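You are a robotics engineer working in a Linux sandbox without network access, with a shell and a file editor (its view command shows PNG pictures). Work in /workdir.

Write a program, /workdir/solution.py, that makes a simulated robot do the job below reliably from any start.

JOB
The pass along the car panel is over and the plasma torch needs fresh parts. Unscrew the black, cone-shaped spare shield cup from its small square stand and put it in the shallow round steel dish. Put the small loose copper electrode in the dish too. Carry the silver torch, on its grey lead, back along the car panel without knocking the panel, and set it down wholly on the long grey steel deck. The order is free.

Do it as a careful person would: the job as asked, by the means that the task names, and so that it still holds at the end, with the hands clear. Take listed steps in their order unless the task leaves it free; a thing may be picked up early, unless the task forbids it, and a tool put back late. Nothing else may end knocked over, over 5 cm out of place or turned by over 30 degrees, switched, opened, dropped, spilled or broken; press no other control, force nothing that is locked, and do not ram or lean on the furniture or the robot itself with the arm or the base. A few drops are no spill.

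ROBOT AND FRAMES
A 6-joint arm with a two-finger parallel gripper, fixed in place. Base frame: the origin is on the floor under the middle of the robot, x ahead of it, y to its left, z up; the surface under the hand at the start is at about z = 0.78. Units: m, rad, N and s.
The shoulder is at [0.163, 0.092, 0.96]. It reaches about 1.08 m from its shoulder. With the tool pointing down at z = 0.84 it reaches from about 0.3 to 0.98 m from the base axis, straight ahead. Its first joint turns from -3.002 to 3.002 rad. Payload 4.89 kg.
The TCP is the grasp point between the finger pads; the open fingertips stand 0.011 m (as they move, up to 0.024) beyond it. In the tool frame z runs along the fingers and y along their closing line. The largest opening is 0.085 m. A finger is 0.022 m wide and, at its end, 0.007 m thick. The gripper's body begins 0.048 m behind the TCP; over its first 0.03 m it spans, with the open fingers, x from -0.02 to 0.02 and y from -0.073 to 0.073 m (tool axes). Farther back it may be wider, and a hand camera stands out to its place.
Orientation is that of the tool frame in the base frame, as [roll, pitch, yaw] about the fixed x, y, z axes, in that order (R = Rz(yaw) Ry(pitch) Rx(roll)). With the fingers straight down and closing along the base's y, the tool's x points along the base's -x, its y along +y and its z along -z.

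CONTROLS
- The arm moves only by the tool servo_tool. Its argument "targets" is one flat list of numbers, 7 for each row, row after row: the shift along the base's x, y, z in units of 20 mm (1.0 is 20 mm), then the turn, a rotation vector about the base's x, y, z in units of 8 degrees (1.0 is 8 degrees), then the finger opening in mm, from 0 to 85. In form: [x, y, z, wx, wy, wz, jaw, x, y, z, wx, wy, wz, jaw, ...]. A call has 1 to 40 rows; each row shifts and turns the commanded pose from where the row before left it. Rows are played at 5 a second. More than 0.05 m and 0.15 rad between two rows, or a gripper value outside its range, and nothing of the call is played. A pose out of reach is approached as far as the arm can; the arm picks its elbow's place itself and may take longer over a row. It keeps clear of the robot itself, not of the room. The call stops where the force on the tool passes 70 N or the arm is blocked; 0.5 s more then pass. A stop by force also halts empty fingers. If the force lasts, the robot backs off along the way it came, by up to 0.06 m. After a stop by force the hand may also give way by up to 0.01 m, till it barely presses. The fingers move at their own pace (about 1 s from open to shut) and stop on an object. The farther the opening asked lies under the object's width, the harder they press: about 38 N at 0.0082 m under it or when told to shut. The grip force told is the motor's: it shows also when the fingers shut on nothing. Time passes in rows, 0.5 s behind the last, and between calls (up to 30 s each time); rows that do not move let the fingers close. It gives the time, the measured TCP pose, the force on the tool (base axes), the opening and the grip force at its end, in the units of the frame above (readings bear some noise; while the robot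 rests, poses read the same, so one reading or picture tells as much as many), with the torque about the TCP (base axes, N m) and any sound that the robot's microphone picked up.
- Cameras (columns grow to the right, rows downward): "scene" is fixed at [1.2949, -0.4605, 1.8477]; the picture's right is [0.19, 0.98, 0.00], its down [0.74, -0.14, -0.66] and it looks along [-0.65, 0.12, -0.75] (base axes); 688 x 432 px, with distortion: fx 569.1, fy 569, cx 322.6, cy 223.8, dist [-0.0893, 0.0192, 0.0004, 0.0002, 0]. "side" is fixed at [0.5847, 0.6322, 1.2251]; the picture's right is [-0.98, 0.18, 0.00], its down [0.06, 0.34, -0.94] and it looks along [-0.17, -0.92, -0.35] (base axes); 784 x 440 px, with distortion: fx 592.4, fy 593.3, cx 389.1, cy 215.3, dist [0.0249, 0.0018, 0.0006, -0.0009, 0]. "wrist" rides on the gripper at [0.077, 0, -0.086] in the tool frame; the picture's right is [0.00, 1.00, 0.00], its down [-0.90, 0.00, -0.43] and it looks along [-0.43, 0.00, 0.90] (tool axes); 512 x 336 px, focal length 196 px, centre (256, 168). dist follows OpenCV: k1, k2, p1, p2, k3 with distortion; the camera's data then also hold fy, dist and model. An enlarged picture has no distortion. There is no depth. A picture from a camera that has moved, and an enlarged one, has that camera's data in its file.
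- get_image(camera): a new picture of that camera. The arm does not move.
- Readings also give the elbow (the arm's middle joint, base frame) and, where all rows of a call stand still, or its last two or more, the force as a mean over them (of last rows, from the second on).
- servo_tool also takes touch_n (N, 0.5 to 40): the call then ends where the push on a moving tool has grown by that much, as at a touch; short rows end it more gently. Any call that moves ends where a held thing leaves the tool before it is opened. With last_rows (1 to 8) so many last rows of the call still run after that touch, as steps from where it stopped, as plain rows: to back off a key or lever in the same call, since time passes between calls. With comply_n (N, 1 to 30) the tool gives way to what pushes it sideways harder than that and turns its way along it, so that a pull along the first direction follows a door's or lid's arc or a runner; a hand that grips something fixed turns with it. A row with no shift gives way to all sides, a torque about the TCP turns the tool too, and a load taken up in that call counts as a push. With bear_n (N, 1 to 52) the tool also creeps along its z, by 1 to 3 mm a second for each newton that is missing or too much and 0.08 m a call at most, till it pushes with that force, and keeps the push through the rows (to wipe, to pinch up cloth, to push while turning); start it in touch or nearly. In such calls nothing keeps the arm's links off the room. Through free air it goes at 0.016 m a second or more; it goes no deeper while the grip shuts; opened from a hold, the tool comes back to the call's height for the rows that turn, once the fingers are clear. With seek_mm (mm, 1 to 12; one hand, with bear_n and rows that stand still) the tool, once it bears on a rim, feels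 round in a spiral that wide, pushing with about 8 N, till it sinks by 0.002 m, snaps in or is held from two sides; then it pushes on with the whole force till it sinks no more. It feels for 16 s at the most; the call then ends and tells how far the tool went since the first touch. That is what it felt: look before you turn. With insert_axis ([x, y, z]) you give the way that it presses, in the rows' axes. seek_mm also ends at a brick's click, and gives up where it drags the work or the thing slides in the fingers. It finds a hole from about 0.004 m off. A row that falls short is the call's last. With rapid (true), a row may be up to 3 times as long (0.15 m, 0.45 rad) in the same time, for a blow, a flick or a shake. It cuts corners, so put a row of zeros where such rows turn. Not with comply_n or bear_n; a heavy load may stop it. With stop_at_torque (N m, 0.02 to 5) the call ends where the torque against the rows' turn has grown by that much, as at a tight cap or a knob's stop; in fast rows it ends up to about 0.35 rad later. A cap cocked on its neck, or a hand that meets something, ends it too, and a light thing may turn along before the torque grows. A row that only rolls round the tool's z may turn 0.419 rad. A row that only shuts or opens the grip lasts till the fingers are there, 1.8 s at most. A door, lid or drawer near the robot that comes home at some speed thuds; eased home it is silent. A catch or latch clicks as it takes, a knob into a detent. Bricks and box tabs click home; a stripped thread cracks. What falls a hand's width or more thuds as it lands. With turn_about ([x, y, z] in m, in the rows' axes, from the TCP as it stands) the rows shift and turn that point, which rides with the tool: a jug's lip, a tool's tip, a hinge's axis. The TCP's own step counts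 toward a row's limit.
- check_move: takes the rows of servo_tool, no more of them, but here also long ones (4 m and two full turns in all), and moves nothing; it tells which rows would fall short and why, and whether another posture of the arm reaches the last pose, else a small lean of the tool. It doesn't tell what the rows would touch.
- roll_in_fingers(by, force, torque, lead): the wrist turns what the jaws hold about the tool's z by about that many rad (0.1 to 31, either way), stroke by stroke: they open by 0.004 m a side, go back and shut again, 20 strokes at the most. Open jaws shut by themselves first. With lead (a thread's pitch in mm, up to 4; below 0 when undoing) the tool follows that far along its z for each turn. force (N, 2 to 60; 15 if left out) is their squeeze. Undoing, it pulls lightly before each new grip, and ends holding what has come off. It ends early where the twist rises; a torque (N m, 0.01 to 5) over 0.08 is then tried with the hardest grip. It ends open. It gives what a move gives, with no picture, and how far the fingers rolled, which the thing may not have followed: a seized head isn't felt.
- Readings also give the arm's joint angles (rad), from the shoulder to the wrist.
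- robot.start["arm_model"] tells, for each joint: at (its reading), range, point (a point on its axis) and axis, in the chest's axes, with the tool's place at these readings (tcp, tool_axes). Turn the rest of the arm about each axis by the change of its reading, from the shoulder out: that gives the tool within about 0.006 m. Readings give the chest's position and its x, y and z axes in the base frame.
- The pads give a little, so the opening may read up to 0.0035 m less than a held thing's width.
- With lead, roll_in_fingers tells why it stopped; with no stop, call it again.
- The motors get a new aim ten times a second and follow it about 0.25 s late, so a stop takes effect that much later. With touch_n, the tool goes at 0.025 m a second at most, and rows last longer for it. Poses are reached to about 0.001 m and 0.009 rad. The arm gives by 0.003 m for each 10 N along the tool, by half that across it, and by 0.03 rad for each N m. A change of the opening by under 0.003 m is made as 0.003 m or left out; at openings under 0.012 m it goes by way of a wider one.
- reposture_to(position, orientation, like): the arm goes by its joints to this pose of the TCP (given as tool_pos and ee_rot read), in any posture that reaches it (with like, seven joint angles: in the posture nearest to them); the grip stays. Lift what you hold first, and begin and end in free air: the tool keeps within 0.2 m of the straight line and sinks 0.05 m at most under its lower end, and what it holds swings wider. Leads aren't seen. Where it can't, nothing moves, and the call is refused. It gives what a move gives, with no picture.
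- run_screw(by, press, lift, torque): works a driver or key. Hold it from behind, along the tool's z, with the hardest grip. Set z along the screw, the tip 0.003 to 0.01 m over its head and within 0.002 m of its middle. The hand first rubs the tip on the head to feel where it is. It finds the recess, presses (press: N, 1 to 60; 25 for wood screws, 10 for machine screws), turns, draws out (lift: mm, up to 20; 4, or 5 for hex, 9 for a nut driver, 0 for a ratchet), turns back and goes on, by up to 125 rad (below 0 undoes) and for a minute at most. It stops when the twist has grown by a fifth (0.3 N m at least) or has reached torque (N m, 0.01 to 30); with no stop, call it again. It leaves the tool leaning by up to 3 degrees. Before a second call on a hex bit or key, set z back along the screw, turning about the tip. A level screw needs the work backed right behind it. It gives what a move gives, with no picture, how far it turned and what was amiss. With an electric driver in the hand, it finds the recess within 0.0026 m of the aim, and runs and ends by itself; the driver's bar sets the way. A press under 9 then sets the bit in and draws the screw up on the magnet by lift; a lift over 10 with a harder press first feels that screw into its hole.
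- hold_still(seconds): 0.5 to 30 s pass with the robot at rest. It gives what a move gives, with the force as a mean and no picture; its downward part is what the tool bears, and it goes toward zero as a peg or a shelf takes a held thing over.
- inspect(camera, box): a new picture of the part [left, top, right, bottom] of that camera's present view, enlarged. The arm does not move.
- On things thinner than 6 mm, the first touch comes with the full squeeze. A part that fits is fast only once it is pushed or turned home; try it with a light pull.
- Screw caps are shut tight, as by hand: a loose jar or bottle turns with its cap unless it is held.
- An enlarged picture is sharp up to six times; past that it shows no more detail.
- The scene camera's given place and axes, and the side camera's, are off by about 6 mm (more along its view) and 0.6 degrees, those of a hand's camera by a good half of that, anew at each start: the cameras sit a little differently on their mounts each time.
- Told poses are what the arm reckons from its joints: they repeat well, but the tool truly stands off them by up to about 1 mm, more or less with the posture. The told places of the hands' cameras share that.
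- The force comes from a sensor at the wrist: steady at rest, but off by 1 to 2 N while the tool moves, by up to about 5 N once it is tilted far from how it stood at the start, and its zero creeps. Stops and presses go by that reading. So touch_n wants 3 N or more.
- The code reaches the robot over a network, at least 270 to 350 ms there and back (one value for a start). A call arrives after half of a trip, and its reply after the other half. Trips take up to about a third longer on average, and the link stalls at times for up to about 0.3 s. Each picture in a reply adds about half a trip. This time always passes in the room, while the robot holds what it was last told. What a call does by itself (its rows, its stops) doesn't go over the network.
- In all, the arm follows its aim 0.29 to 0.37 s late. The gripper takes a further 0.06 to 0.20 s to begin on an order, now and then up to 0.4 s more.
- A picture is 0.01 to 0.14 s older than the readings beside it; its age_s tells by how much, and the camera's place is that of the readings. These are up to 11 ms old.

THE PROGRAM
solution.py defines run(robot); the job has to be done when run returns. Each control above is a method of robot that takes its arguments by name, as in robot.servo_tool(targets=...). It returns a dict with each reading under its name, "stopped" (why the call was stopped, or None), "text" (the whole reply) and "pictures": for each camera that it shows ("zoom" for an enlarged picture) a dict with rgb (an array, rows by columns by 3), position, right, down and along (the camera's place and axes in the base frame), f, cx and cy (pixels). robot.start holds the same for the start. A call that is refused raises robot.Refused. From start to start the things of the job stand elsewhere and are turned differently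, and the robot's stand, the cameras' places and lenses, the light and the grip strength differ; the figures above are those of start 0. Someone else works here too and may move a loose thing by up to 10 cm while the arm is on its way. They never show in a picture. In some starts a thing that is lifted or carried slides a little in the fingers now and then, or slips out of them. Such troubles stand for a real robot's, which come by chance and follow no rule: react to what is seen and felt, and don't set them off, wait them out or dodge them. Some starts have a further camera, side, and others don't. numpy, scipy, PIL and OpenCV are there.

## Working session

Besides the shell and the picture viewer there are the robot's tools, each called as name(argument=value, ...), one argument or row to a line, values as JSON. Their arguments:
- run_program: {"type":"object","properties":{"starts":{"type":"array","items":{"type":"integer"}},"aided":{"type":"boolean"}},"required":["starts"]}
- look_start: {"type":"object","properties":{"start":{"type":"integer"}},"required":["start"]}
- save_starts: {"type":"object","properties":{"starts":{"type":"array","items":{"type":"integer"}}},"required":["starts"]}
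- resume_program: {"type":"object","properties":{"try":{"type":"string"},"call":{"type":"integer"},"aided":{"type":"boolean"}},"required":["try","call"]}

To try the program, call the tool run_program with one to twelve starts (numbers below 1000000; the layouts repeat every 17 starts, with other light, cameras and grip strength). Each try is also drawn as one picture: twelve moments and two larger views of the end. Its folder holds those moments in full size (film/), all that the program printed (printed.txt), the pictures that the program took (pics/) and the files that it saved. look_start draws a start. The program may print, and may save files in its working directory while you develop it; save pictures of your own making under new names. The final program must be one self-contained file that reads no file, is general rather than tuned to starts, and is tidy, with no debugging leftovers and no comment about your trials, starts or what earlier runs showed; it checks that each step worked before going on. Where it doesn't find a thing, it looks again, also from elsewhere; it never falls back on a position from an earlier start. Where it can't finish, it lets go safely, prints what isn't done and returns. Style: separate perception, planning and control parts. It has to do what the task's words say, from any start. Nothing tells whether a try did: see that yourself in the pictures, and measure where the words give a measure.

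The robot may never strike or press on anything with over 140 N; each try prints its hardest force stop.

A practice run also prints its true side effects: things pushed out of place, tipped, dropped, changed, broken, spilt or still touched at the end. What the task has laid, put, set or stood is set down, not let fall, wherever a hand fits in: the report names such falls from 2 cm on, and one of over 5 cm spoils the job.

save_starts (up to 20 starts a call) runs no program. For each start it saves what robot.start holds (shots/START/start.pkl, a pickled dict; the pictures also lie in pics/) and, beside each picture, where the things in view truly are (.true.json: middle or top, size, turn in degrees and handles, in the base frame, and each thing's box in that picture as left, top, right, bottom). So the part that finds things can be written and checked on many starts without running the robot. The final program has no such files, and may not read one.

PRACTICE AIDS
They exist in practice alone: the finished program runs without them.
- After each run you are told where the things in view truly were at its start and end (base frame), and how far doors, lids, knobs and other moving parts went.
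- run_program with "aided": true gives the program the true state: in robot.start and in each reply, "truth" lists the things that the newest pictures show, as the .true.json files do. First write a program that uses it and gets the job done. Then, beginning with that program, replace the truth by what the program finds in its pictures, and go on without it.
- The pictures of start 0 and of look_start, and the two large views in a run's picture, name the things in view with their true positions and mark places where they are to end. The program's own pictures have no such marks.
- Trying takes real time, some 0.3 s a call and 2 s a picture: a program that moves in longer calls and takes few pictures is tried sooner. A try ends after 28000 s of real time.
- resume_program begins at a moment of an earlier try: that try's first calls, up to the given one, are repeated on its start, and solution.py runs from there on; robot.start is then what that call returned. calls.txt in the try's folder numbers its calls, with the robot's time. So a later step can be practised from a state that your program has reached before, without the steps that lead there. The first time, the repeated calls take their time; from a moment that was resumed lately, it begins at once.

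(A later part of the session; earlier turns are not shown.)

run_program(
  starts=[1000,1001,1002,1003,1004,1005,1006,1007,1008,1009,1010,1011],
)

```text
start 1000: the program ran to its end; ended at 311 s after 131 calls; force stops 0; side effects: none; picture: runs/028_start1000/film.png
truly, at the start (base frame, m): left cup stand middle [0.71, 0.003, 0.797], turned 135.0 degrees; spare shield cup middle [0.71, 0.003, 0.84], turned 135.0 degrees; steel parts dish middle [0.757, 0.149, 0.801], turned -138.0 degrees; spare electrode middle [0.935, 0.025, 0.785], turned -12.0 degrees; plasma torch middle [0.298, -0.565, 0.871], turned 133.0 degrees; steel deck top [1.138, -0.431, 0.78], turned 135.0 degrees; tape measure middle [0.657, 0.24, 0.813], turned -145.0 degrees
truly, at the end (base frame, m): left cup stand middle [0.709, 0.004, 0.797], turned 136.0 degrees; spare shield cup middle [0.743, 0.142, 0.831], turned 72.0 degrees; steel parts dish middle [0.757, 0.149, 0.801], turned -138.0 degrees; spare electrode middle [0.762, 0.188, 0.799], turned -11.0 degrees; plasma torch middle [0.826, -0.149, 0.872], turned 123.0 degrees; steel deck top [1.138, -0.431, 0.78], turned 135.0 degrees; tape measure middle [0.657, 0.24, 0.813], turned -145.0 degrees; shield cup middle [0.923, -0.09, 0.81], turned 123.0 degrees
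truly, parts that move: near right strap turns from 0 (shut) to 50 (open) degrees: -0 at the start, -0 to -0 on the way, -0 at the end
Cup and electrode are in the dish, the torch is on the deck.

start 1001: the program ran to its end; ended at 304 s after 133 calls; force stops 0; side effects: none; picture: runs/028_start1001/film.png
truly, at the start (base frame, m): left cup stand middle [0.689, -0.152, 0.797], turned 135.0 degrees; spare shield cup middle [0.689, -0.152, 0.84], turned 135.0 degrees; steel parts dish middle [0.697, 0.011, 0.801], turned 135.0 degrees; spare electrode middle [0.842, -0.028, 0.785], turned -104.0 degrees; plasma torch middle [0.333, -0.6, 0.871], turned 133.0 degrees; steel deck top [1.174, -0.467, 0.78], turned 135.0 degrees; tape measure middle [0.636, 0.085, 0.813], turned -145.0 degrees
truly, at the end (base frame, m): left cup stand middle [0.689, -0.152, 0.797], turned 135.0 degrees; spare shield cup middle [0.686, 0.022, 0.831], turned 23.0 degrees; steel parts dish middle [0.697, 0.011, 0.801], turned 135.0 degrees; spare electrode middle [0.724, -0.001, 0.799], turned -102.0 degrees; plasma torch middle [0.865, -0.185, 0.872], turned 123.0 degrees; steel deck top [1.174, -0.467, 0.78], turned 135.0 degrees; tape measure middle [0.636, 0.085, 0.813], turned -145.0 degrees; shield cup middle [0.961, -0.126, 0.81], turned 123.0 degrees
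truly, parts that move: near right strap turns from 0 (shut) to 50 (open) degrees: -0 at the start, -0 to -0 on the way, -0 at the end
Cup and electrode are in the dish, the torch is on the deck.

start 1002: the program ran to its end; ended at 425 s after 182 calls; force stops 0; side effects: parts dish was pushed out of place; picture: runs/028_start1002/film.png
truly, at the start (base frame, m): left cup stand middle [0.648, -0.129, 0.797], turned 135.0 degrees; spare shield cup middle [0.648, -0.129, 0.84], turned 135.0 degrees; steel parts dish middle [0.73, 0.071, 0.801], turned -124.0 degrees; spare electrode middle [0.608, 0.02, 0.785], turned 82.0 degrees; plasma torch middle [0.298, -0.636, 0.871], turned 133.0 degrees; steel deck top [1.138, -0.502, 0.78], turned 135.0 degrees; tape measure middle [0.595, 0.108, 0.813], turned -145.0 degrees
truly, at the end (base frame, m): left cup stand middle [0.648, -0.129, 0.797], turned 135.0 degrees; spare shield cup middle [0.724, 0.147, 0.811], turned -38.0 degrees; steel parts dish middle [0.708, 0.147, 0.801], turned -105.0 degrees; spare electrode middle [0.663, 0.161, 0.799], turned 76.0 degrees; plasma torch middle [0.831, -0.221, 0.872], turned 123.0 degrees; steel deck top [1.138, -0.502, 0.78], turned 135.0 degrees; tape measure middle [0.595, 0.108, 0.813], turned -145.0 degrees
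truly, parts that move: near right strap turns from 0 (shut) to 50 (open) degrees: -0 at the start, -0 to -0 on the way, -0 at the end
While trying to put the cup in the dish: the hand stopped in row 19: the held thing left the tool; the commanded pose is now the measured one.
While trying to put the cup in the dish: the cup met something above the dish's floor.
Cup and electrode are in the dish, the torch is on the deck.

start 1003: the program ran to its end; ended at 317 s after 148 calls; force stops 0; side effects: none; picture: runs/028_start1003/film.png
truly, at the start (base frame, m): left cup stand middle [0.624, -0.083, 0.797], turned 135.0 degrees; spare shield cup middle [0.624, -0.083, 0.84], turned 135.0 degrees; steel parts dish middle [0.481, 0.054, 0.801], turned -135.0 degrees; spare electrode middle [0.789, -0.247, 0.785], turned -92.0 degrees; plasma torch middle [0.227, -0.636, 0.871], turned 133.0 degrees; steel deck top [1.068, -0.502, 0.78], turned 135.0 degrees; near right strap nut middle [0.527, -0.465, 0.812], turned 135.0 degrees; near right strap middle [0.554, -0.466, 0.805], turned to -0.0 degrees (shut 0.0, open 50.0); tape measure middle [0.571, 0.154, 0.813], turned -145.0 degrees
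truly, at the end (base frame, m): left cup stand middle [0.624, -0.083, 0.797], turned 135.0 degrees; spare shield cup middle [0.462, 0.064, 0.831], turned 23.0 degrees; steel parts dish middle [0.481, 0.054, 0.801], turned -135.0 degrees; spare electrode middle [0.513, 0.043, 0.799], turned -115.0 degrees; plasma torch middle [0.76, -0.221, 0.872], turned 122.0 degrees; steel deck top [1.068, -0.502, 0.78], turned 135.0 degrees; tape measure middle [0.571, 0.154, 0.813], turned -145.0 degrees
truly, parts that move: near right strap turns from 0 (shut) to 50 (open) degrees: -0 at the start, -0 to -0 on the way, -0 at the end
Cup and electrode are in the dish, the torch is on the deck.

start 1004: the program ran to its end; ended at 302 s after 133 calls; force stops 0; side effects: none; picture: runs/028_start1004/film.png
truly, at the start (base frame, m): left cup stand middle [0.668, -0.039, 0.797], turned 135.0 degrees; spare shield cup middle [0.668, -0.039, 0.84], turned 135.0 degrees; steel parts dish middle [0.766, 0.053, 0.801], turned -49.0 degrees; spare electrode middle [0.83, -0.194, 0.785], turned -134.0 degrees; plasma torch middle [0.262, -0.6, 0.871], turned 133.0 degrees; steel deck top [1.103, -0.467, 0.78], turned 135.0 degrees; tape measure middle [0.615, 0.198, 0.813], turned -145.0 degrees
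truly, at the end (base frame, m): left cup stand middle [0.668, -0.039, 0.797], turned 136.0 degrees; spare shield cup middle [0.763, 0.066, 0.831], turned -5.0 degrees; steel parts dish middle [0.766, 0.053, 0.801], turned -49.0 degrees; spare electrode middle [0.786, 0.028, 0.799], turned -133.0 degrees; plasma torch middle [0.783, -0.192, 0.872], turned 121.0 degrees; steel deck top [1.103, -0.467, 0.78], turned 135.0 degrees; shield cup middle [0.881, -0.136, 0.81], turned 121.0 degrees; tape measure middle [0.615, 0.198, 0.813], turned -145.0 degrees
truly, parts that move: near right strap turns from 0 (shut) to 50 (open) degrees: -0 at the start, -0 to -0 on the way, -0 at the end
Cup and electrode are in the dish, the torch is on the deck.

start 1005: the program ran to its end; ended at 414 s after 180 calls; force stops 0; side effects: none; picture: runs/028_start1005/film.png
truly, at the start (base frame, m): left cup stand middle [0.608, -0.212, 0.797], turned 135.0 degrees; spare shield cup middle [0.608, -0.212, 0.84], turned 135.0 degrees; steel parts dish middle [0.74, -0.008, 0.801], turned 44.0 degrees; spare electrode middle [0.841, -0.084, 0.785], turned -169.0 degrees; plasma torch middle [0.227, -0.636, 0.871], turned 133.0 degrees; steel deck top [1.068, -0.502, 0.78], turned 135.0 degrees; tape measure middle [0.555, 0.025, 0.813], turned -145.0 degrees; near right strap nut middle [0.527, -0.465, 0.812], turned 135.0 degrees; near right strap middle [0.554, -0.466, 0.805], turned to -0.0 degrees (shut 0.0, open 50.0)
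truly, at the end (base frame, m): left cup stand middle [0.608, -0.214, 0.797], turned 134.0 degrees; spare shield cup middle [0.741, -0.025, 0.811], turned -48.0 degrees; steel parts dish middle [0.74, -0.008, 0.801], turned 44.0 degrees; spare electrode middle [0.731, 0.029, 0.799], turned -158.0 degrees; plasma torch middle [0.755, -0.22, 0.872], turned 123.0 degrees; steel deck top [1.068, -0.502, 0.78], turned 135.0 degrees; shield cup middle [0.851, -0.161, 0.81], turned 123.0 degrees; tape measure middle [0.555, 0.025, 0.813], turned -145.0 degrees
truly, parts that move: near right strap turns from 0 (shut) to 50 (open) degrees: -0 at the start, -0 to -0 on the way, -0 at the end
While trying to put the cup in the dish: the hand stopped in row 19: the held thing left the tool; the commanded pose is now the measured one.
Cup and electrode are in the dish, the torch is on the deck.

start 1006: the program ran to its end; ended at 330 s after 143 calls; force stops 0; side effects: none; picture: runs/028_start1006/film.png
truly, at the start (base frame, m): left cup stand middle [0.607, -0.1, 0.797], turned 135.0 degrees; spare shield cup middle [0.607, -0.1, 0.84], turned 135.0 degrees; steel parts dish middle [0.798, 0.037, 0.801], turned -40.0 degrees; spare electrode middle [0.772, -0.241, 0.785], turned -30.0 degrees; plasma torch middle [0.262, -0.6, 0.871], turned 133.0 degrees; steel deck top [1.103, -0.467, 0.78], turned 135.0 degrees; tape measure middle [0.554, 0.137, 0.813], turned -145.0 degrees
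truly, at the end (base frame, m): left cup stand middle [0.608, -0.101, 0.797], turned 135.0 degrees; spare shield cup middle [0.786, 0.028, 0.831], turned 84.0 degrees; steel parts dish middle [0.798, 0.037, 0.801], turned -39.0 degrees; spare electrode middle [0.817, 0.065, 0.799], turned -34.0 degrees; plasma torch middle [0.797, -0.183, 0.872], turned 123.0 degrees; steel deck top [1.103, -0.467, 0.78], turned 135.0 degrees; shield cup middle [0.893, -0.124, 0.81], turned 123.0 degrees; tape measure middle [0.554, 0.137, 0.813], turned -145.0 degrees
truly, parts that move: near right strap turns from 0 (shut) to 50 (open) degrees: -0 at the start, -0 to -0 on the way, -0 at the end
Cup and electrode are in the dish, the torch is on the deck.

start 1007: the program ran to its end; ended at 296 s after 131 calls; force stops 0; side effects: none; picture: runs/028_start1007/film.png
truly, at the start (base frame, m): left cup stand middle [0.682, -0.095, 0.797], turned 135.0 degrees; spare shield cup middle [0.682, -0.095, 0.84], turned 135.0 degrees; steel parts dish middle [0.689, 0.067, 0.801], turned 135.0 degrees; spare electrode middle [0.763, -0.059, 0.785], turned 28.0 degrees; plasma torch middle [0.262, -0.671, 0.871], turned 133.0 degrees; tape measure middle [0.629, 0.142, 0.813], turned -145.0 degrees
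truly, at the end (base frame, m): left cup stand middle [0.682, -0.095, 0.797], turned 135.0 degrees; spare shield cup middle [0.682, 0.082, 0.831], turned -7.0 degrees; steel parts dish middle [0.689, 0.067, 0.801], turned 135.0 degrees; spare electrode middle [0.707, 0.039, 0.799], turned 28.0 degrees; plasma torch middle [0.796, -0.258, 0.872], turned 123.0 degrees; steel deck top [1.103, -0.537, 0.78], turned 135.0 degrees; tape measure middle [0.629, 0.142, 0.813], turned -145.0 degrees; shield cup middle [0.892, -0.199, 0.81], turned 123.0 degrees
truly, parts that move: near right strap turns from 0 (shut) to 50 (open) degrees: -0 at the start, -0 to -0 on the way, -0 at the end
Cup and electrode are in the dish, the torch is on the deck.

start 1008: the program ran to its end; ended at 309 s after 137 calls; force stops 0; side effects: none; picture: runs/028_start1008/film.png
truly, at the start (base frame, m): left cup stand middle [0.671, -0.204, 0.797], turned 135.0 degrees; spare shield cup middle [0.671, -0.204, 0.84], turned 135.0 degrees; steel parts dish middle [0.678, -0.042, 0.801], turned 135.0 degrees; spare electrode middle [0.918, -0.239, 0.785], turned 179.0 degrees; plasma torch middle [0.298, -0.636, 0.871], turned 133.0 degrees; steel deck top [1.138, -0.502, 0.78], turned 135.0 degrees; tape measure middle [0.618, 0.033, 0.813], turned -145.0 degrees
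truly, at the end (base frame, m): left cup stand middle [0.671, -0.204, 0.797], turned 135.0 degrees; spare shield cup middle [0.672, -0.024, 0.831], turned -5.0 degrees; steel parts dish middle [0.678, -0.042, 0.801], turned 135.0 degrees; spare electrode middle [0.68, -0.073, 0.799], turned 179.0 degrees; plasma torch middle [0.835, -0.222, 0.872], turned 123.0 degrees; steel deck top [1.138, -0.502, 0.78], turned 135.0 degrees; tape measure middle [0.618, 0.033, 0.813], turned -145.0 degrees; shield cup middle [0.932, -0.163, 0.81], turned 123.0 degrees
truly, parts that move: near right strap turns from 0 (shut) to 50 (open) degrees: -0 at the start, -0 to -0 on the way, -0 at the end
Cup and electrode are in the dish, the torch is on the deck.

start 1009: the program ran to its end; ended at 1116 s after 456 calls; force stops 0; side effects: none; picture: runs/028_start1009/film.png
truly, at the start (base frame, m): left cup stand middle [0.646, -0.132, 0.797], turned 135.0 degrees; spare shield cup middle [0.646, -0.132, 0.84], turned 135.0 degrees; steel parts dish middle [0.75, -0.026, 0.801], turned -51.0 degrees; spare electrode middle [0.706, 0.174, 0.785], turned 0.0 degrees; plasma torch middle [0.298, -0.636, 0.871], turned 133.0 degrees; steel deck top [1.138, -0.502, 0.78], turned 135.0 degrees; shield cup middle [0.379, -0.558, 0.809], turned 133.0 degrees; near right strap nut middle [0.598, -0.465, 0.812], turned 135.0 degrees
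truly, at the end (base frame, m): left cup stand middle [0.645, -0.132, 0.797], turned 135.0 degrees; spare shield cup middle [0.691, -0.116, 0.817], turned 123.0 degrees; steel parts dish middle [0.75, -0.026, 0.801], turned -51.0 degrees; spare electrode middle [0.752, 0.006, 0.799], turned 0.0 degrees; plasma torch middle [0.825, -0.222, 0.872], turned 123.0 degrees; steel deck top [1.138, -0.502, 0.78], turned 135.0 degrees; shield cup middle [0.921, -0.162, 0.81], turned 123.0 degrees; tape measure middle [0.592, 0.105, 0.813], turned -145.0 degrees
truly, parts that move: near right strap turns from 0 (shut) to 50 (open) degrees: -0 at the start, -0 to -0 on the way, -0 at the end
While trying to put the cup in the dish: the hand stopped in row 1: the held thing left the tool; the commanded pose is now the measured one.
While trying to put the cup in the dish: the hand stopped in row 5: the held thing left the tool; the commanded pose is now the measured one.
While trying to put the cup in the dish: the cup is not seen in the same place twice.
While trying to put the cup in the dish: the cup is not seen in the same place twice.
While trying to put the cup in the dish: the cup is not seen in the same place twice.
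While trying to put the cup in the dish: the cup is not seen in the same place twice.
While trying to put the cup in the dish: the cup is not seen in the same place twice.
While trying to put the cup in the dish: the cup is not seen in the same place twice.
While trying to put the cup in the dish: the cup is not seen in the same place twice.
While trying to put the cup in the dish: the cup is not seen in the same place twice.
Not done: put the cup in the dish.

start 1010: the program ran to its end; ended at 323 s after 138 calls; force stops 0; side effects: none; picture: runs/028_start1010/film.png
truly, at the start (base frame, m): left cup stand middle [0.528, -0.18, 0.797], turned 135.0 degrees; spare shield cup middle [0.528, -0.18, 0.84], turned 135.0 degrees; steel parts dish middle [0.702, 0.053, 0.801], turned 33.0 degrees; spare electrode middle [0.608, -0.149, 0.785], turned 49.0 degrees; plasma torch middle [0.227, -0.636, 0.871], turned 133.0 degrees; steel deck top [1.068, -0.502, 0.78], turned 135.0 degrees; tape measure middle [0.474, 0.057, 0.813], turned -145.0 degrees
truly, at the end (base frame, m): left cup stand middle [0.528, -0.18, 0.797], turned 135.0 degrees; spare shield cup middle [0.707, 0.048, 0.831], turned -154.0 degrees; steel parts dish middle [0.702, 0.053, 0.801], turned 33.0 degrees; spare electrode middle [0.688, 0.083, 0.799], turned 33.0 degrees; plasma torch middle [0.751, -0.221, 0.872], turned 123.0 degrees; steel deck top [1.068, -0.502, 0.78], turned 135.0 degrees; shield cup middle [0.847, -0.161, 0.81], turned 123.0 degrees; tape measure middle [0.474, 0.057, 0.813], turned -145.0 degrees
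truly, parts that move: near right strap turns from 0 (shut) to 50 (open) degrees: -0 at the start, -0 to -0 on the way, -0 at the end
Cup and electrode are in the dish, the torch is on the deck.

start 1011: the program ran to its end; ended at 328 s after 152 calls; force stops 0; side effects: none; picture: runs/028_start1011/film.png
truly, at the start (base frame, m): left cup stand middle [0.617, -0.221, 0.797], turned 135.0 degrees; spare shield cup middle [0.617, -0.221, 0.84], turned 135.0 degrees; steel parts dish middle [0.624, -0.058, 0.801], turned 135.0 degrees; spare electrode middle [0.808, -0.137, 0.785], turned 95.0 degrees; plasma torch middle [0.227, -0.636, 0.871], turned 133.0 degrees; steel deck top [1.068, -0.502, 0.78], turned 135.0 degrees; tape measure middle [0.563, 0.016, 0.813], turned -145.0 degrees
truly, at the end (base frame, m): left cup stand middle [0.617, -0.219, 0.797], turned 135.0 degrees; spare shield cup middle [0.612, -0.072, 0.831], turned 57.0 degrees; steel parts dish middle [0.624, -0.058, 0.801], turned 135.0 degrees; spare electrode middle [0.66, -0.05, 0.799], turned 94.0 degrees; plasma torch middle [0.768, -0.222, 0.872], turned 122.0 degrees; steel deck top [1.068, -0.502, 0.78], turned 135.0 degrees; tape measure middle [0.563, 0.016, 0.813], turned -145.0 degrees; shield cup middle [0.865, -0.164, 0.81], turned 122.0 degrees
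truly, parts that move: near right strap turns from 0 (shut) to 50 (open) degrees: -0 at the start, -0 to -0 on the way, -0 at the end
While trying to put the cup in the dish: the hand stopped in row 3: the held thing left the tool; the commanded pose is now the measured one.
Cup and electrode are in the dish, the torch is on the deck.
```

```bash
cd /workdir; ls; ls runs | tail -20; wc -l src/*.py
```

```text
dev
pics
runs
shots
solution.py
src
start0
026_start77
026_start90
027_start0
027_start11
027_start15
027_start4
027_start5
027_start9
028_start1000
028_start1001
028_start1002
028_start1003
028_start1004
028_start1005
028_start1006
028_start1007
028_start1008
028_start1009
028_start1010
028_start1011
   66 src/a_head.py
  121 src/b_view.py
  113 src/c_deck.py
  138 src/d_outline.py
  170 src/e_parts.py
  133 src/f_scene.py
  225 src/g_plan.py
  130 src/h_arm.py
  501 src/i_job.py
 1597 total
```

```bash
cd /workdir; cat src/i_job.py
```

```text
# ---------------------------------------------------------------------------------------------
# Control: the job
# ---------------------------------------------------------------------------------------------
@dataclass
class Load:
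    """A part in the fingers: how far it hangs under the TCP, the gap it was taken with, how far
    it slides for each metre that the gap shrinks, and how far its middle lies ahead of the TCP."""
    name: str
    hang: float
    gap: float
    taper: float = 0.0
    ahead: float = 0.0

    def check(self, gap):
        if gap < 0.6 * self.gap:
            raise Setback(f"the {self.name} has slipped out of the fingers")

    def hang_at(self, gap):
        shrink = self.gap - gap
        return self.hang + (CUP_SKIRT - 0.006 + self.taper * shrink if self.taper and shrink > 0.001 else 0.0)


class Job:
    ATTEMPTS = 5
    # Azimuth and lean (degrees) of the views on a sweep; radius, height and turn (degrees) of each sweep.
    STATIONS = ((-80, -8), (-60, -8), (-40, -8), (-15, -8), (15, -8), (-5, -32))
    SWEEPS = ((0.56, SURVEY_Z + 0.01, 0), (0.61, SURVEY_Z + 0.07, 10))
    # Turn (degrees), push that holds the loose stand by friction (N), and whether to try lifting afterwards.
    STROKES = ((288, 40, False), (292, 6, True), (96, 6, True), (48, 50, False), (288, 6, True), (256, 6, True))

    def __init__(self, robot):
        self.arm, self.refusal = Arm(robot), robot.Refused
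        self.scene = self.route = None
        self.strokes = list(self.STROKES)
        self.dish_in_doubt = False

    # ----- looking ---------------------------------------------------------------------------
    def sweep(self, radius, z, turn):
        """Pictures of the work place from an arc about the robot."""
        self.arm.rise_to(z)
        views = []
        for azimuth, lean in np.radians(np.add(self.STATIONS, (turn, 0))):
            self.arm.move(Pose(radius * direction(azimuth), azimuth + np.pi, lean).at(z))
            views.append(self.arm.look())
        return views

    def look_round(self):
        """Sweep until both the deck and the torch are seen."""
        views = []
        for radius, z, turn in self.SWEEPS:
            views += self.sweep(radius, z, turn)
            if self.scene is None:
                deck = find_deck(views)
                self.scene = deck and Scene(deck)
            if self.scene and self.scene.see_torch(views, radius * direction(np.radians(-35)), 0.6):
                break
        return views

    def scan_deck(self, closer=False):
        """Pictures along the deck; the closer ones are taken from both of its sides."""
        deck, views = self.scene.deck, []
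        facing = self.arm.reach.inner_heading(deck.end, deck.angle + np.pi / 2)
        if closer:
            stations = [(along, heading, SURVEY_Z - 0.1) for heading, order in ((facing, 1), (facing + np.pi, -1))
                        for along in (0.1, 0.28, 0.46, 0.64)[::order]]
        else:
            stations = [(along, facing, SURVEY_Z) for along in (0.43, 0.16)]
        for along, heading, z in stations:
            place = self.arm.reach.drawn_in(deck.point(along, 0, z) + 0.035 * direction(heading))
            self.hover(Pose(place, heading), z)
            views.append(self.arm.look())
        return views

    def circle_dish(self):
        """Slanting pictures that show what lies under the dish's rim, on its outside."""
        reach, dish, views = self.arm.reach, self.scene.dish, []
        for turn in np.radians([-135, -45, 45, 135]) if dish else []:
            heading = reach.inward(dish.centre) + turn
            self.hover(Pose(reach.drawn_in(at_height(dish.centre + 0.13 * direction(heading), HOVER_Z)), heading))
            views.append(self.arm.look())
        return views

    def search(self, name, see):
        """Look for a thing from here, then along the deck, then round the dish, then along the deck more closely."""
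        self.arm.rise_to(HOVER_Z + 0.08)
        for look in (lambda: [self.arm.look()], self.scan_deck, self.circle_dish, lambda: self.scan_deck(closer=True)):
            views = look()
            if views and see(views):
                return
        raise Missing(f"the {name} is not seen on the deck")

    def survey(self):
        views = self.look_round()
        if self.scene is None:
            raise Setback("the deck is not seen")
        scene, above = self.scene, self.scan_deck()
        scene.deck = fit_deck_edges(views + above, scene.deck)
        for see in (scene.see_dish, scene.see_cup, scene.see_electrode):
            see(above) or see(views + above)
        scene.see_clutter(views + above)

    def make_sure_of_dish(self):
        if self.scene.dish is None or self.dish_in_doubt:
            self.search("dish", self.scene.see_dish)
            self.dish_in_doubt = False

    def check_dish(self):
        """Look into the dish from two sides, or until both parts are seen in it."""
        scene, arm = self.scene, self.arm
        wanted = [name for name in ("electrode", "cup") if name != "cup" or not scene.cup_screwed_on]
        for turn in (0, np.pi / 2):
            heading = self.arm.reach.inner_heading(scene.dish.centre, arm.heading + turn) if turn else arm.heading
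            self.hover(Pose(scene.dish.centre - 0.04 * direction(heading), heading), HOVER_Z + 0.04)
            if not scene.see_dish([arm.look()], 0.13):
                self.search("dish", scene.see_dish)
                continue
            views = [arm.look_closely(at_height(scene.dish.centre, DISH_RIM_Z), 0.1)]
            if "cup" in wanted and scene.see_cup(views):
                wanted.remove("cup")
            if "electrode" in wanted and scene.see_electrode(views):
                wanted.remove("electrode")
            if not wanted:
                return
        for name in wanted:
            if scene.in_dish(getattr(scene, name)):
                setattr(scene, name, None)

    # ----- moving ----------------------------------------------------------------------------
    def hover(self, pose, z=HOVER_Z):
        """Go over everything to a place above the pose."""
        arm, obstacles = self.arm, self.scene.obstacles()
        z = min(max(z, travel_height(pose.position, pose.position, FINGERTIP, obstacles)), arm.reach.ceiling(pose))
        if z < pose.position[2]:
            raise Setback("the place is out of reach")
        arm.rise_to(max(z, travel_height(arm.position, pose.position, FINGERTIP, obstacles)))
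        arm.move(Pose(arm.reach.drawn_in(at_height(pose.position, arm.position[2])), pose.heading))
        if pose.lean or np.linalg.norm(pose.at(z).position - arm.position) > 0.003:
            arm.move(pose.at(z))

    def grip(self, name, least, most):
        self.arm.set_jaw(0)
        if not least < self.arm.gap < most:
            trouble = Setback if self.arm.gap < most else NoRoom
            raise trouble(f"the fingers shut to {1000 * self.arm.gap:.0f} mm on the {name}")

    def release(self, z):
        """Open a little, so as to touch nothing beside, and draw up."""
        self.arm.set_jaw(min(self.arm.gap + 0.016, OPEN_JAW))
        self.arm.rise_to(max(z, self.arm.position[2] + 0.03), speed=0.08)
        self.arm.set_jaw(OPEN_JAW)

    def let_go(self):
        """After a setback: set down whatever is still held, and get the hand clear."""
        arm = self.arm
        try:
            arm.wait(4)
            if arm.jaw == 0 and arm.gap > 0.005 and arm.lower_to_touch(DECK_Z + FINGERTIP, 5):
                arm.ease_to(arm.weightless)
            self.release(max(HOVER_Z, arm.position[2] + 0.06))
        except (Setback, Collision, self.refusal) as setback:
            print(f"Could not draw back: {setback}")

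    def carry(self, load, pose):
        """Carry a part to above the pose, as low as is safe, feeling on the way that it is still held."""
        scene, arm = self.scene, self.arm
        for _ in range(40):
            load.check(arm.gap)
            via, z = plan_carry(arm.position, pose.position, load.hang_at(arm.gap), scene.obstacles(load.name),
                                scene.deck)
            if arm.position[2] < z - 0.003 or arm.pose.lean:
                arm.rise_to(z, speed=0.04)
            elif level_distance(arm.position, pose.position) > 0.003 or abs(wrap(pose.heading - arm.heading)) > 0.03:
                target = arm.position + (via - arm.position) * 0.04 / max(level_distance(arm.position, via), 0.04)
                arm.move(Pose(target, pose.heading).at(max(z, arm.position[2] - 0.03)), speed=0.05)
            else:
                return
        raise Setback(f"the {load.name} did not arrive")

    def put_in_dish(self, load):
        scene, arm = self.scene, self.arm

        def plan():
            return plan_drop(scene, load.name, load.hang, load.gap + 0.016, load.ahead, arm.heading, arm.reach)

        for _ in range(self.ATTEMPTS):
            expected = scene.dish.centre
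            self.carry(load, plan())
            if not scene.see_dish([arm.look()], 0.13):
                self.search("dish", scene.see_dish)
            elif level_distance(expected, scene.dish.centre) < 0.015:
                break
        else:
            raise Setback("the dish does not stay in place")
        drop = plan()
        self.carry(load, drop)
        arm.lower_to_touch(drop.position[2] - 0.008, 4)
        load.check(arm.gap)
        if arm.position[2] > DISH_FLOOR_Z + load.hang_at(arm.gap) + 0.014:
            raise Setback(f"the {load.name} met something above the dish's floor")
        self.release(HOVER_Z + 0.04)
        self.check_dish()

    # ----- the electrode ---------------------------------------------------------------------
    def electrode_stays(self, half, tolerance):
        """Look closely; tells whether the electrode still waits about where it was last seen."""
        scene, before = self.scene, self.scene.electrode.centre
        if not scene.see_electrode([self.arm.look_closely(before, half)], 0.1):
            scene.electrode = None
            return False
        return level_distance(before, scene.electrode.centre) < tolerance and not scene.electrode_placed()

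    def reach_electrode(self):
        """Bring the open fingers down to the electrode, looking on the way down that it still lies there."""
        scene, arm = self.scene, self.arm
        for _ in range(self.ATTEMPTS):
            if scene.electrode is None:
                self.search("electrode", scene.see_electrode)
            if scene.electrode_placed():
                return False
            self.hover(plan_electrode_grasp(scene, arm.reach))
            if not self.electrode_stays(0.06, 0.025):
                continue
            grasp = plan_electrode_grasp(scene, arm.reach, like=arm.pose)
            sighted, arm.jaw = scene.electrode.centre, ELECTRODE_JAW
            arm.move(grasp.at(min(arm.position[2], arm.reach.ceiling(grasp))))
            arm.move(grasp.at(grasp.position[2] + 0.025), touch_n=6)
            if self.electrode_stays(0.035, 0.012):
                grasp.position += at_height(scene.electrode.centre - sighted, 0.0)
                arm.move(grasp, touch_n=5)
                return True
        raise Setback("the electrode does not stay in place")

    def grip_electrode(self):
        """Shut on the electrode. If it lies behind the fingers, slide back to it first, and out again with it."""
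        arm, start = self.arm, self.arm.pose
        back = float((start.position - self.scene.electrode.centre) @ direction(start.heading)) - 0.003
        self.scene.electrode = None
        if back > 0.005:
            arm.try_move(Pose(start.position - back * direction(start.heading), start.heading), 0.02, touch_n=15)
        self.grip("electrode", 0.007, 0.028)
        if back > 0.005:
            arm.move(start.at(start.position[2] + 0.002), speed=0.02)
        return Load("electrode", ELECTRODE_HANG + ELECTRODE_LENGTH / 2 * np.sin(start.lean), arm.gap)

    def move_electrode(self):
        self.make_sure_of_dish()
        if self.reach_electrode():
            self.put_in_dish(self.grip_electrode())
        else:
            self.check_dish()

    # ----- the cup ---------------------------------------------------------------------------
    def locate_cup(self):
        """Look at the cup from opposite sides, so that the error of the camera's mount cancels."""
        scene, arm = self.scene, self.arm
        for turns in np.radians([(25, -155), (25, -155), (115, -65), (25, -155), (115, -65)]):
            if scene.cup is None:
                self.search("cup", scene.see_cup)
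            middle, cups = scene.cup.centre, []
            for turn in turns:
                self.hover(Pose(middle, arm.reach.inward(middle) + turn))
                if scene.see_cup([arm.look_closely(middle, 0.075)], 0.06):
                    cups.append(scene.cup)
            if len(cups) < 2:
                scene.cup = None
            elif cups[0].axis @ cups[1].axis > 0.9 and all(level_distance(c.centre, middle) < 0.018 for c in cups):
                axis = cups[0].axis + cups[1].axis
                scene.cup = Cup((cups[0].mouth + cups[1].mouth) / 2, axis / np.linalg.norm(axis))
                return
        raise Setback("the cup is not seen in the same place twice")

    def grip_cup(self, grasp):
        arm, cup = self.arm, self.scene.cup
        arm.jaw = CUP_JAW
        arm.move(grasp.at(arm.position[2]))
        arm.try_move(grasp, touch_n=6)
        arm.wait()
        arm.weightless = arm.upward_force
        if arm.position[2] > grasp.position[2] + (0.004 if cup.upright else 0.014):
            raise NoRoom("the hand met something on its way down to the cup")
        if self.scene.cup_has_moved(arm.look(masked=False)):
            raise Setback("the cup is no longer between the fingers")
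        self.grip("cup", 2 * CUP_R - 0.004, 2 * CUP_R + 0.004)
        if cup.upright:
            return Load("cup", CUP_HANG, arm.gap, taper=(CUP_NECK - CUP_SKIRT) / (CUP_R - CUP_NECK_R) / 2)
        middle = cup.mouth + CUP_HEIGHT / 2 * cup.axis
        return Load("cup", arm.position[2] - self.scene.floor(middle), arm.gap,
                    ahead=float((middle - arm.position) @ direction(arm.heading)))

    def comes_off(self, load):
        """Lift the cup; if the stand comes with it, as weight or picture tell, set both down again."""
        scene, arm = self.scene, self.arm
        seat = arm.position
        self.strokes.insert(0, (0, 0, True))
        scene.cup_screwed_on = False
        arm.move_z(seat[2] + 0.014, speed=0.02)
        arm.wait(3)
        if arm.gap < load.gap - 0.002:
            raise Setback("the cup slid in the fingers as it was lifted")
        weight = arm.weightless - arm.upward_force
        if weight < 3.0:
            return True
        if weight < 4.2:
            self.carry(load, Pose(seat - 0.04 * direction(arm.heading), arm.heading))
            if scene.see_stand([arm.look()], 0.015):
                return True
            self.carry(load, Pose(seat, arm.heading))
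        self.strokes.pop(0)
        scene.cup_screwed_on = True
        arm.lower_to_touch(seat[2], 5)
        return False

    def unscrew_cup(self):
        """Turn the cup stroke by stroke; ends with it held clear of the stand."""
        arm, seat = self.arm, self.scene.cup.mouth + CUP_HANG * UP
        while self.strokes:
            load = self.grip_cup(Pose(seat, arm.reach.inward(seat) - np.radians(155)))
            angle, press, try_lifting = self.strokes.pop(0)
            stopped = angle and arm.twist(np.radians(angle), press)
            if stopped:
                raise Setback(f"the cup did not turn: {stopped}")
            if try_lifting and self.comes_off(load):
                return load
            arm.set_jaw(CUP_JAW)
            arm.move_z(seat[2] + 0.012)
        raise Setback("the cup does not come off its stand")

    def roll_cup(self):
        """Roll the lying cup with the fingertips, away from what it lies against."""
        arm = self.arm
        rest, shift = plan_cup_roll(self.scene, arm.reach)
        self.hover(rest)
        arm.set_jaw(0)
        arm.move_z(rest.position[2] + 0.012, touch_n=4)
        if arm.lower_to_touch(rest.position[2] - 0.012, 3):
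            arm.play([(shift / 9, np.zeros(3))] * 9, bear_n=4)
        arm.rise_to(HOVER_Z, speed=0.05)
        arm.set_jaw(OPEN_JAW)

    def take_cup(self):
        """Get the cup into the fingers, wherever it is; returns None if it is in the dish already."""
        scene = self.scene
        for _ in range(self.ATTEMPTS):
            self.locate_cup()
            if scene.cup_on_stand():
                return self.unscrew_cup()
            if scene.in_dish(scene.cup):
                return None
            try:
                grasp = plan_cup_grasp(scene, self.arm.reach)
                self.hover(grasp)
                return self.grip_cup(grasp)
            except NoRoom:
                if scene.cup.upright:
                    raise
                self.release(HOVER_Z)
                self.roll_cup()
        raise Setback("the cup lies too close to other things")

    def move_cup(self):
        self.make_sure_of_dish()
        load = self.take_cup()
        if load:
            self.scene.cup = None
            self.put_in_dish(load)
        else:
            self.check_dish()

    # ----- the torch -------------------------------------------------------------------------
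    def check_torch(self, near, angle):
        """Look at the torch from its side; it counts as unknown unless it is seen."""
        views = []
        for ahead in (0.07, 0.0):
            place = self.arm.reach.drawn_in(at_height(near + ahead * direction(angle), SURVEY_Z - 0.02))
            self.hover(Pose(place, self.arm.reach.inner_heading(place, angle + np.pi / 2)), place[2])
            views.append(self.arm.look())
        self.scene.torch = None
        return self.scene.see_torch(views, near, 0.15)

    def reach_torch(self):
        """Bring the open fingers round the grip block, looking from just above that it still stands there."""
        scene, arm = self.scene, self.arm
        for _ in range(self.ATTEMPTS):
            near, angle = (scene.torch.centre, scene.torch.angle) if scene.torch else (arm.position, arm.heading)
            if not self.check_torch(near, angle):
                self.look_round()
                if scene.torch is None:
                    raise Missing("the torch is not seen standing anywhere")
                continue
            torch = scene.torch
            if scene.torch_on_deck():
                return False
            arm.jaw = TORCH_JAW
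            arm.move(Pose(torch.centre, torch.angle).at(BLOCK_TOP_Z + 0.08))
            block = find_block(arm.look(masked=False), torch.centre, torch.angle, [BLOCK_TOP_Z])
            if block and level_distance(block.centre, torch.centre) < 0.014:
                arm.move(Pose((block.centre + torch.centre) / 2, torch.angle).at(BLOCK_TOP_Z + 0.035))
                arm.move_z(TORCH_GRIP_Z, touch_n=6)
                return True
        raise Setback("the torch does not stay in place")

    def block_height(self):
        """How far the grip block's top stands above the TCP, or None where it is not made out."""
        tcp = self.arm.position
        block = find_block(self.arm.look(masked=False), tcp, self.arm.heading, tcp[2] + np.arange(-0.02, 0.036, 0.002))
        return block and block.centre[2] - tcp[2]

    def grip_torch(self):
        self.arm.wait()
        self.arm.weightless = self.arm.upward_force
        self.grip("torch", BLOCK_WIDTH - 0.004, BLOCK_WIDTH + 0.005)
        return self.block_height()

    def set_torch_down(self):
        if not self.arm.lower_to_touch(TORCH_GRIP_Z - 0.01, 10):
            raise Setback("nothing bears the torch here")
        self.arm.ease_to(self.arm.weightless - 3)

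    def move_torch(self):
        scene, arm = self.scene, self.arm
        if self.route is None:
            self.note_changes()
        if not self.reach_torch():
            return
        self.route = self.route or plan_torch_route(scene)
        scene.torch = None
        seated, slid = self.grip_torch(), 0.0
        for index, point in enumerate(self.route.ahead_of(arm.position)):
            if slid > 0.014 and point[2] <= TORCH_LOW:
                self.set_torch_down()
                arm.set_jaw(arm.gap + 0.008)
                arm.move_z(TORCH_GRIP_Z, touch_n=6)
                seated, slid = self.grip_torch(), 0.0
                arm.move_z(TORCH_GRIP_Z + TORCH_LOW, speed=0.04)
            if index == 0:
                arm.move_z(TORCH_GRIP_Z + point[2], speed=0.04)
            else:
                arm.move(Pose(point + (TORCH_GRIP_Z + slid) * UP, self.route.heading), touch_n=25)
            if arm.gap < BLOCK_WIDTH - 0.006:
                raise Setback("the torch has slipped out of the fingers")
            height = self.block_height()
            if None not in (seated, height):
                slid = max(0.0, seated - height - 0.004)
        self.set_torch_down()
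        arm.set_jaw(TORCH_JAW)
        self.release(BLOCK_TOP_Z + 0.1)
        self.check_torch(arm.position, arm.heading)

    def note_changes(self):
        """See afresh what stands on the deck."""
        scene, views = self.scene, self.scan_deck()
        scene.see_dish(views)
        if scene.stand:
            scene.see_stand(views, 0.12)
        scene.see_clutter(views)

    # ----- the whole -------------------------------------------------------------------------
    def attempt(self, what, step):
        """Try a step, and let go if it fails; tells whether trying again could help."""
        try:
            step()
        except (Setback, self.refusal) as setback:
            print(f"While trying to {what}: {setback}.")
            self.let_go()
            self.dish_in_doubt = True
            return not isinstance(setback, Missing)
        return True

    def work(self, goals):
        self.attempt("survey the work place", self.survey)
        for _ in range(2 if self.scene else 0):
            for what, step, done in goals:
                for _ in range(self.ATTEMPTS):
                    if done(self.scene) or not self.attempt(what, step):
                        break
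            if self.scene.dish:
                self.attempt("look into the dish", self.check_dish)
            if all(done(self.scene) for _, _, done in goals):
                break
        self.attempt("draw back", lambda: self.arm.rise_to(SURVEY_Z))

    def run(self):
        goals = (("put the electrode in the dish", self.move_electrode, Scene.electrode_placed),
                 ("put the cup in the dish", self.move_cup, Scene.cup_placed),
                 ("set the torch on the deck", self.move_torch, Scene.torch_on_deck))
        try:
            self.work(goals)
        except Collision as collision:
            print(f"Giving up: {collision}.")
            self.let_go()
        left = [what for what, _, done in goals if not (self.scene and done(self.scene))]
        if left:
            print(f"Not done: {'; '.join(left)}.")
        else:
            print("Cup and electrode are in the dish, the torch is on the deck.")


def run(robot):
    Job(robot).run()
```

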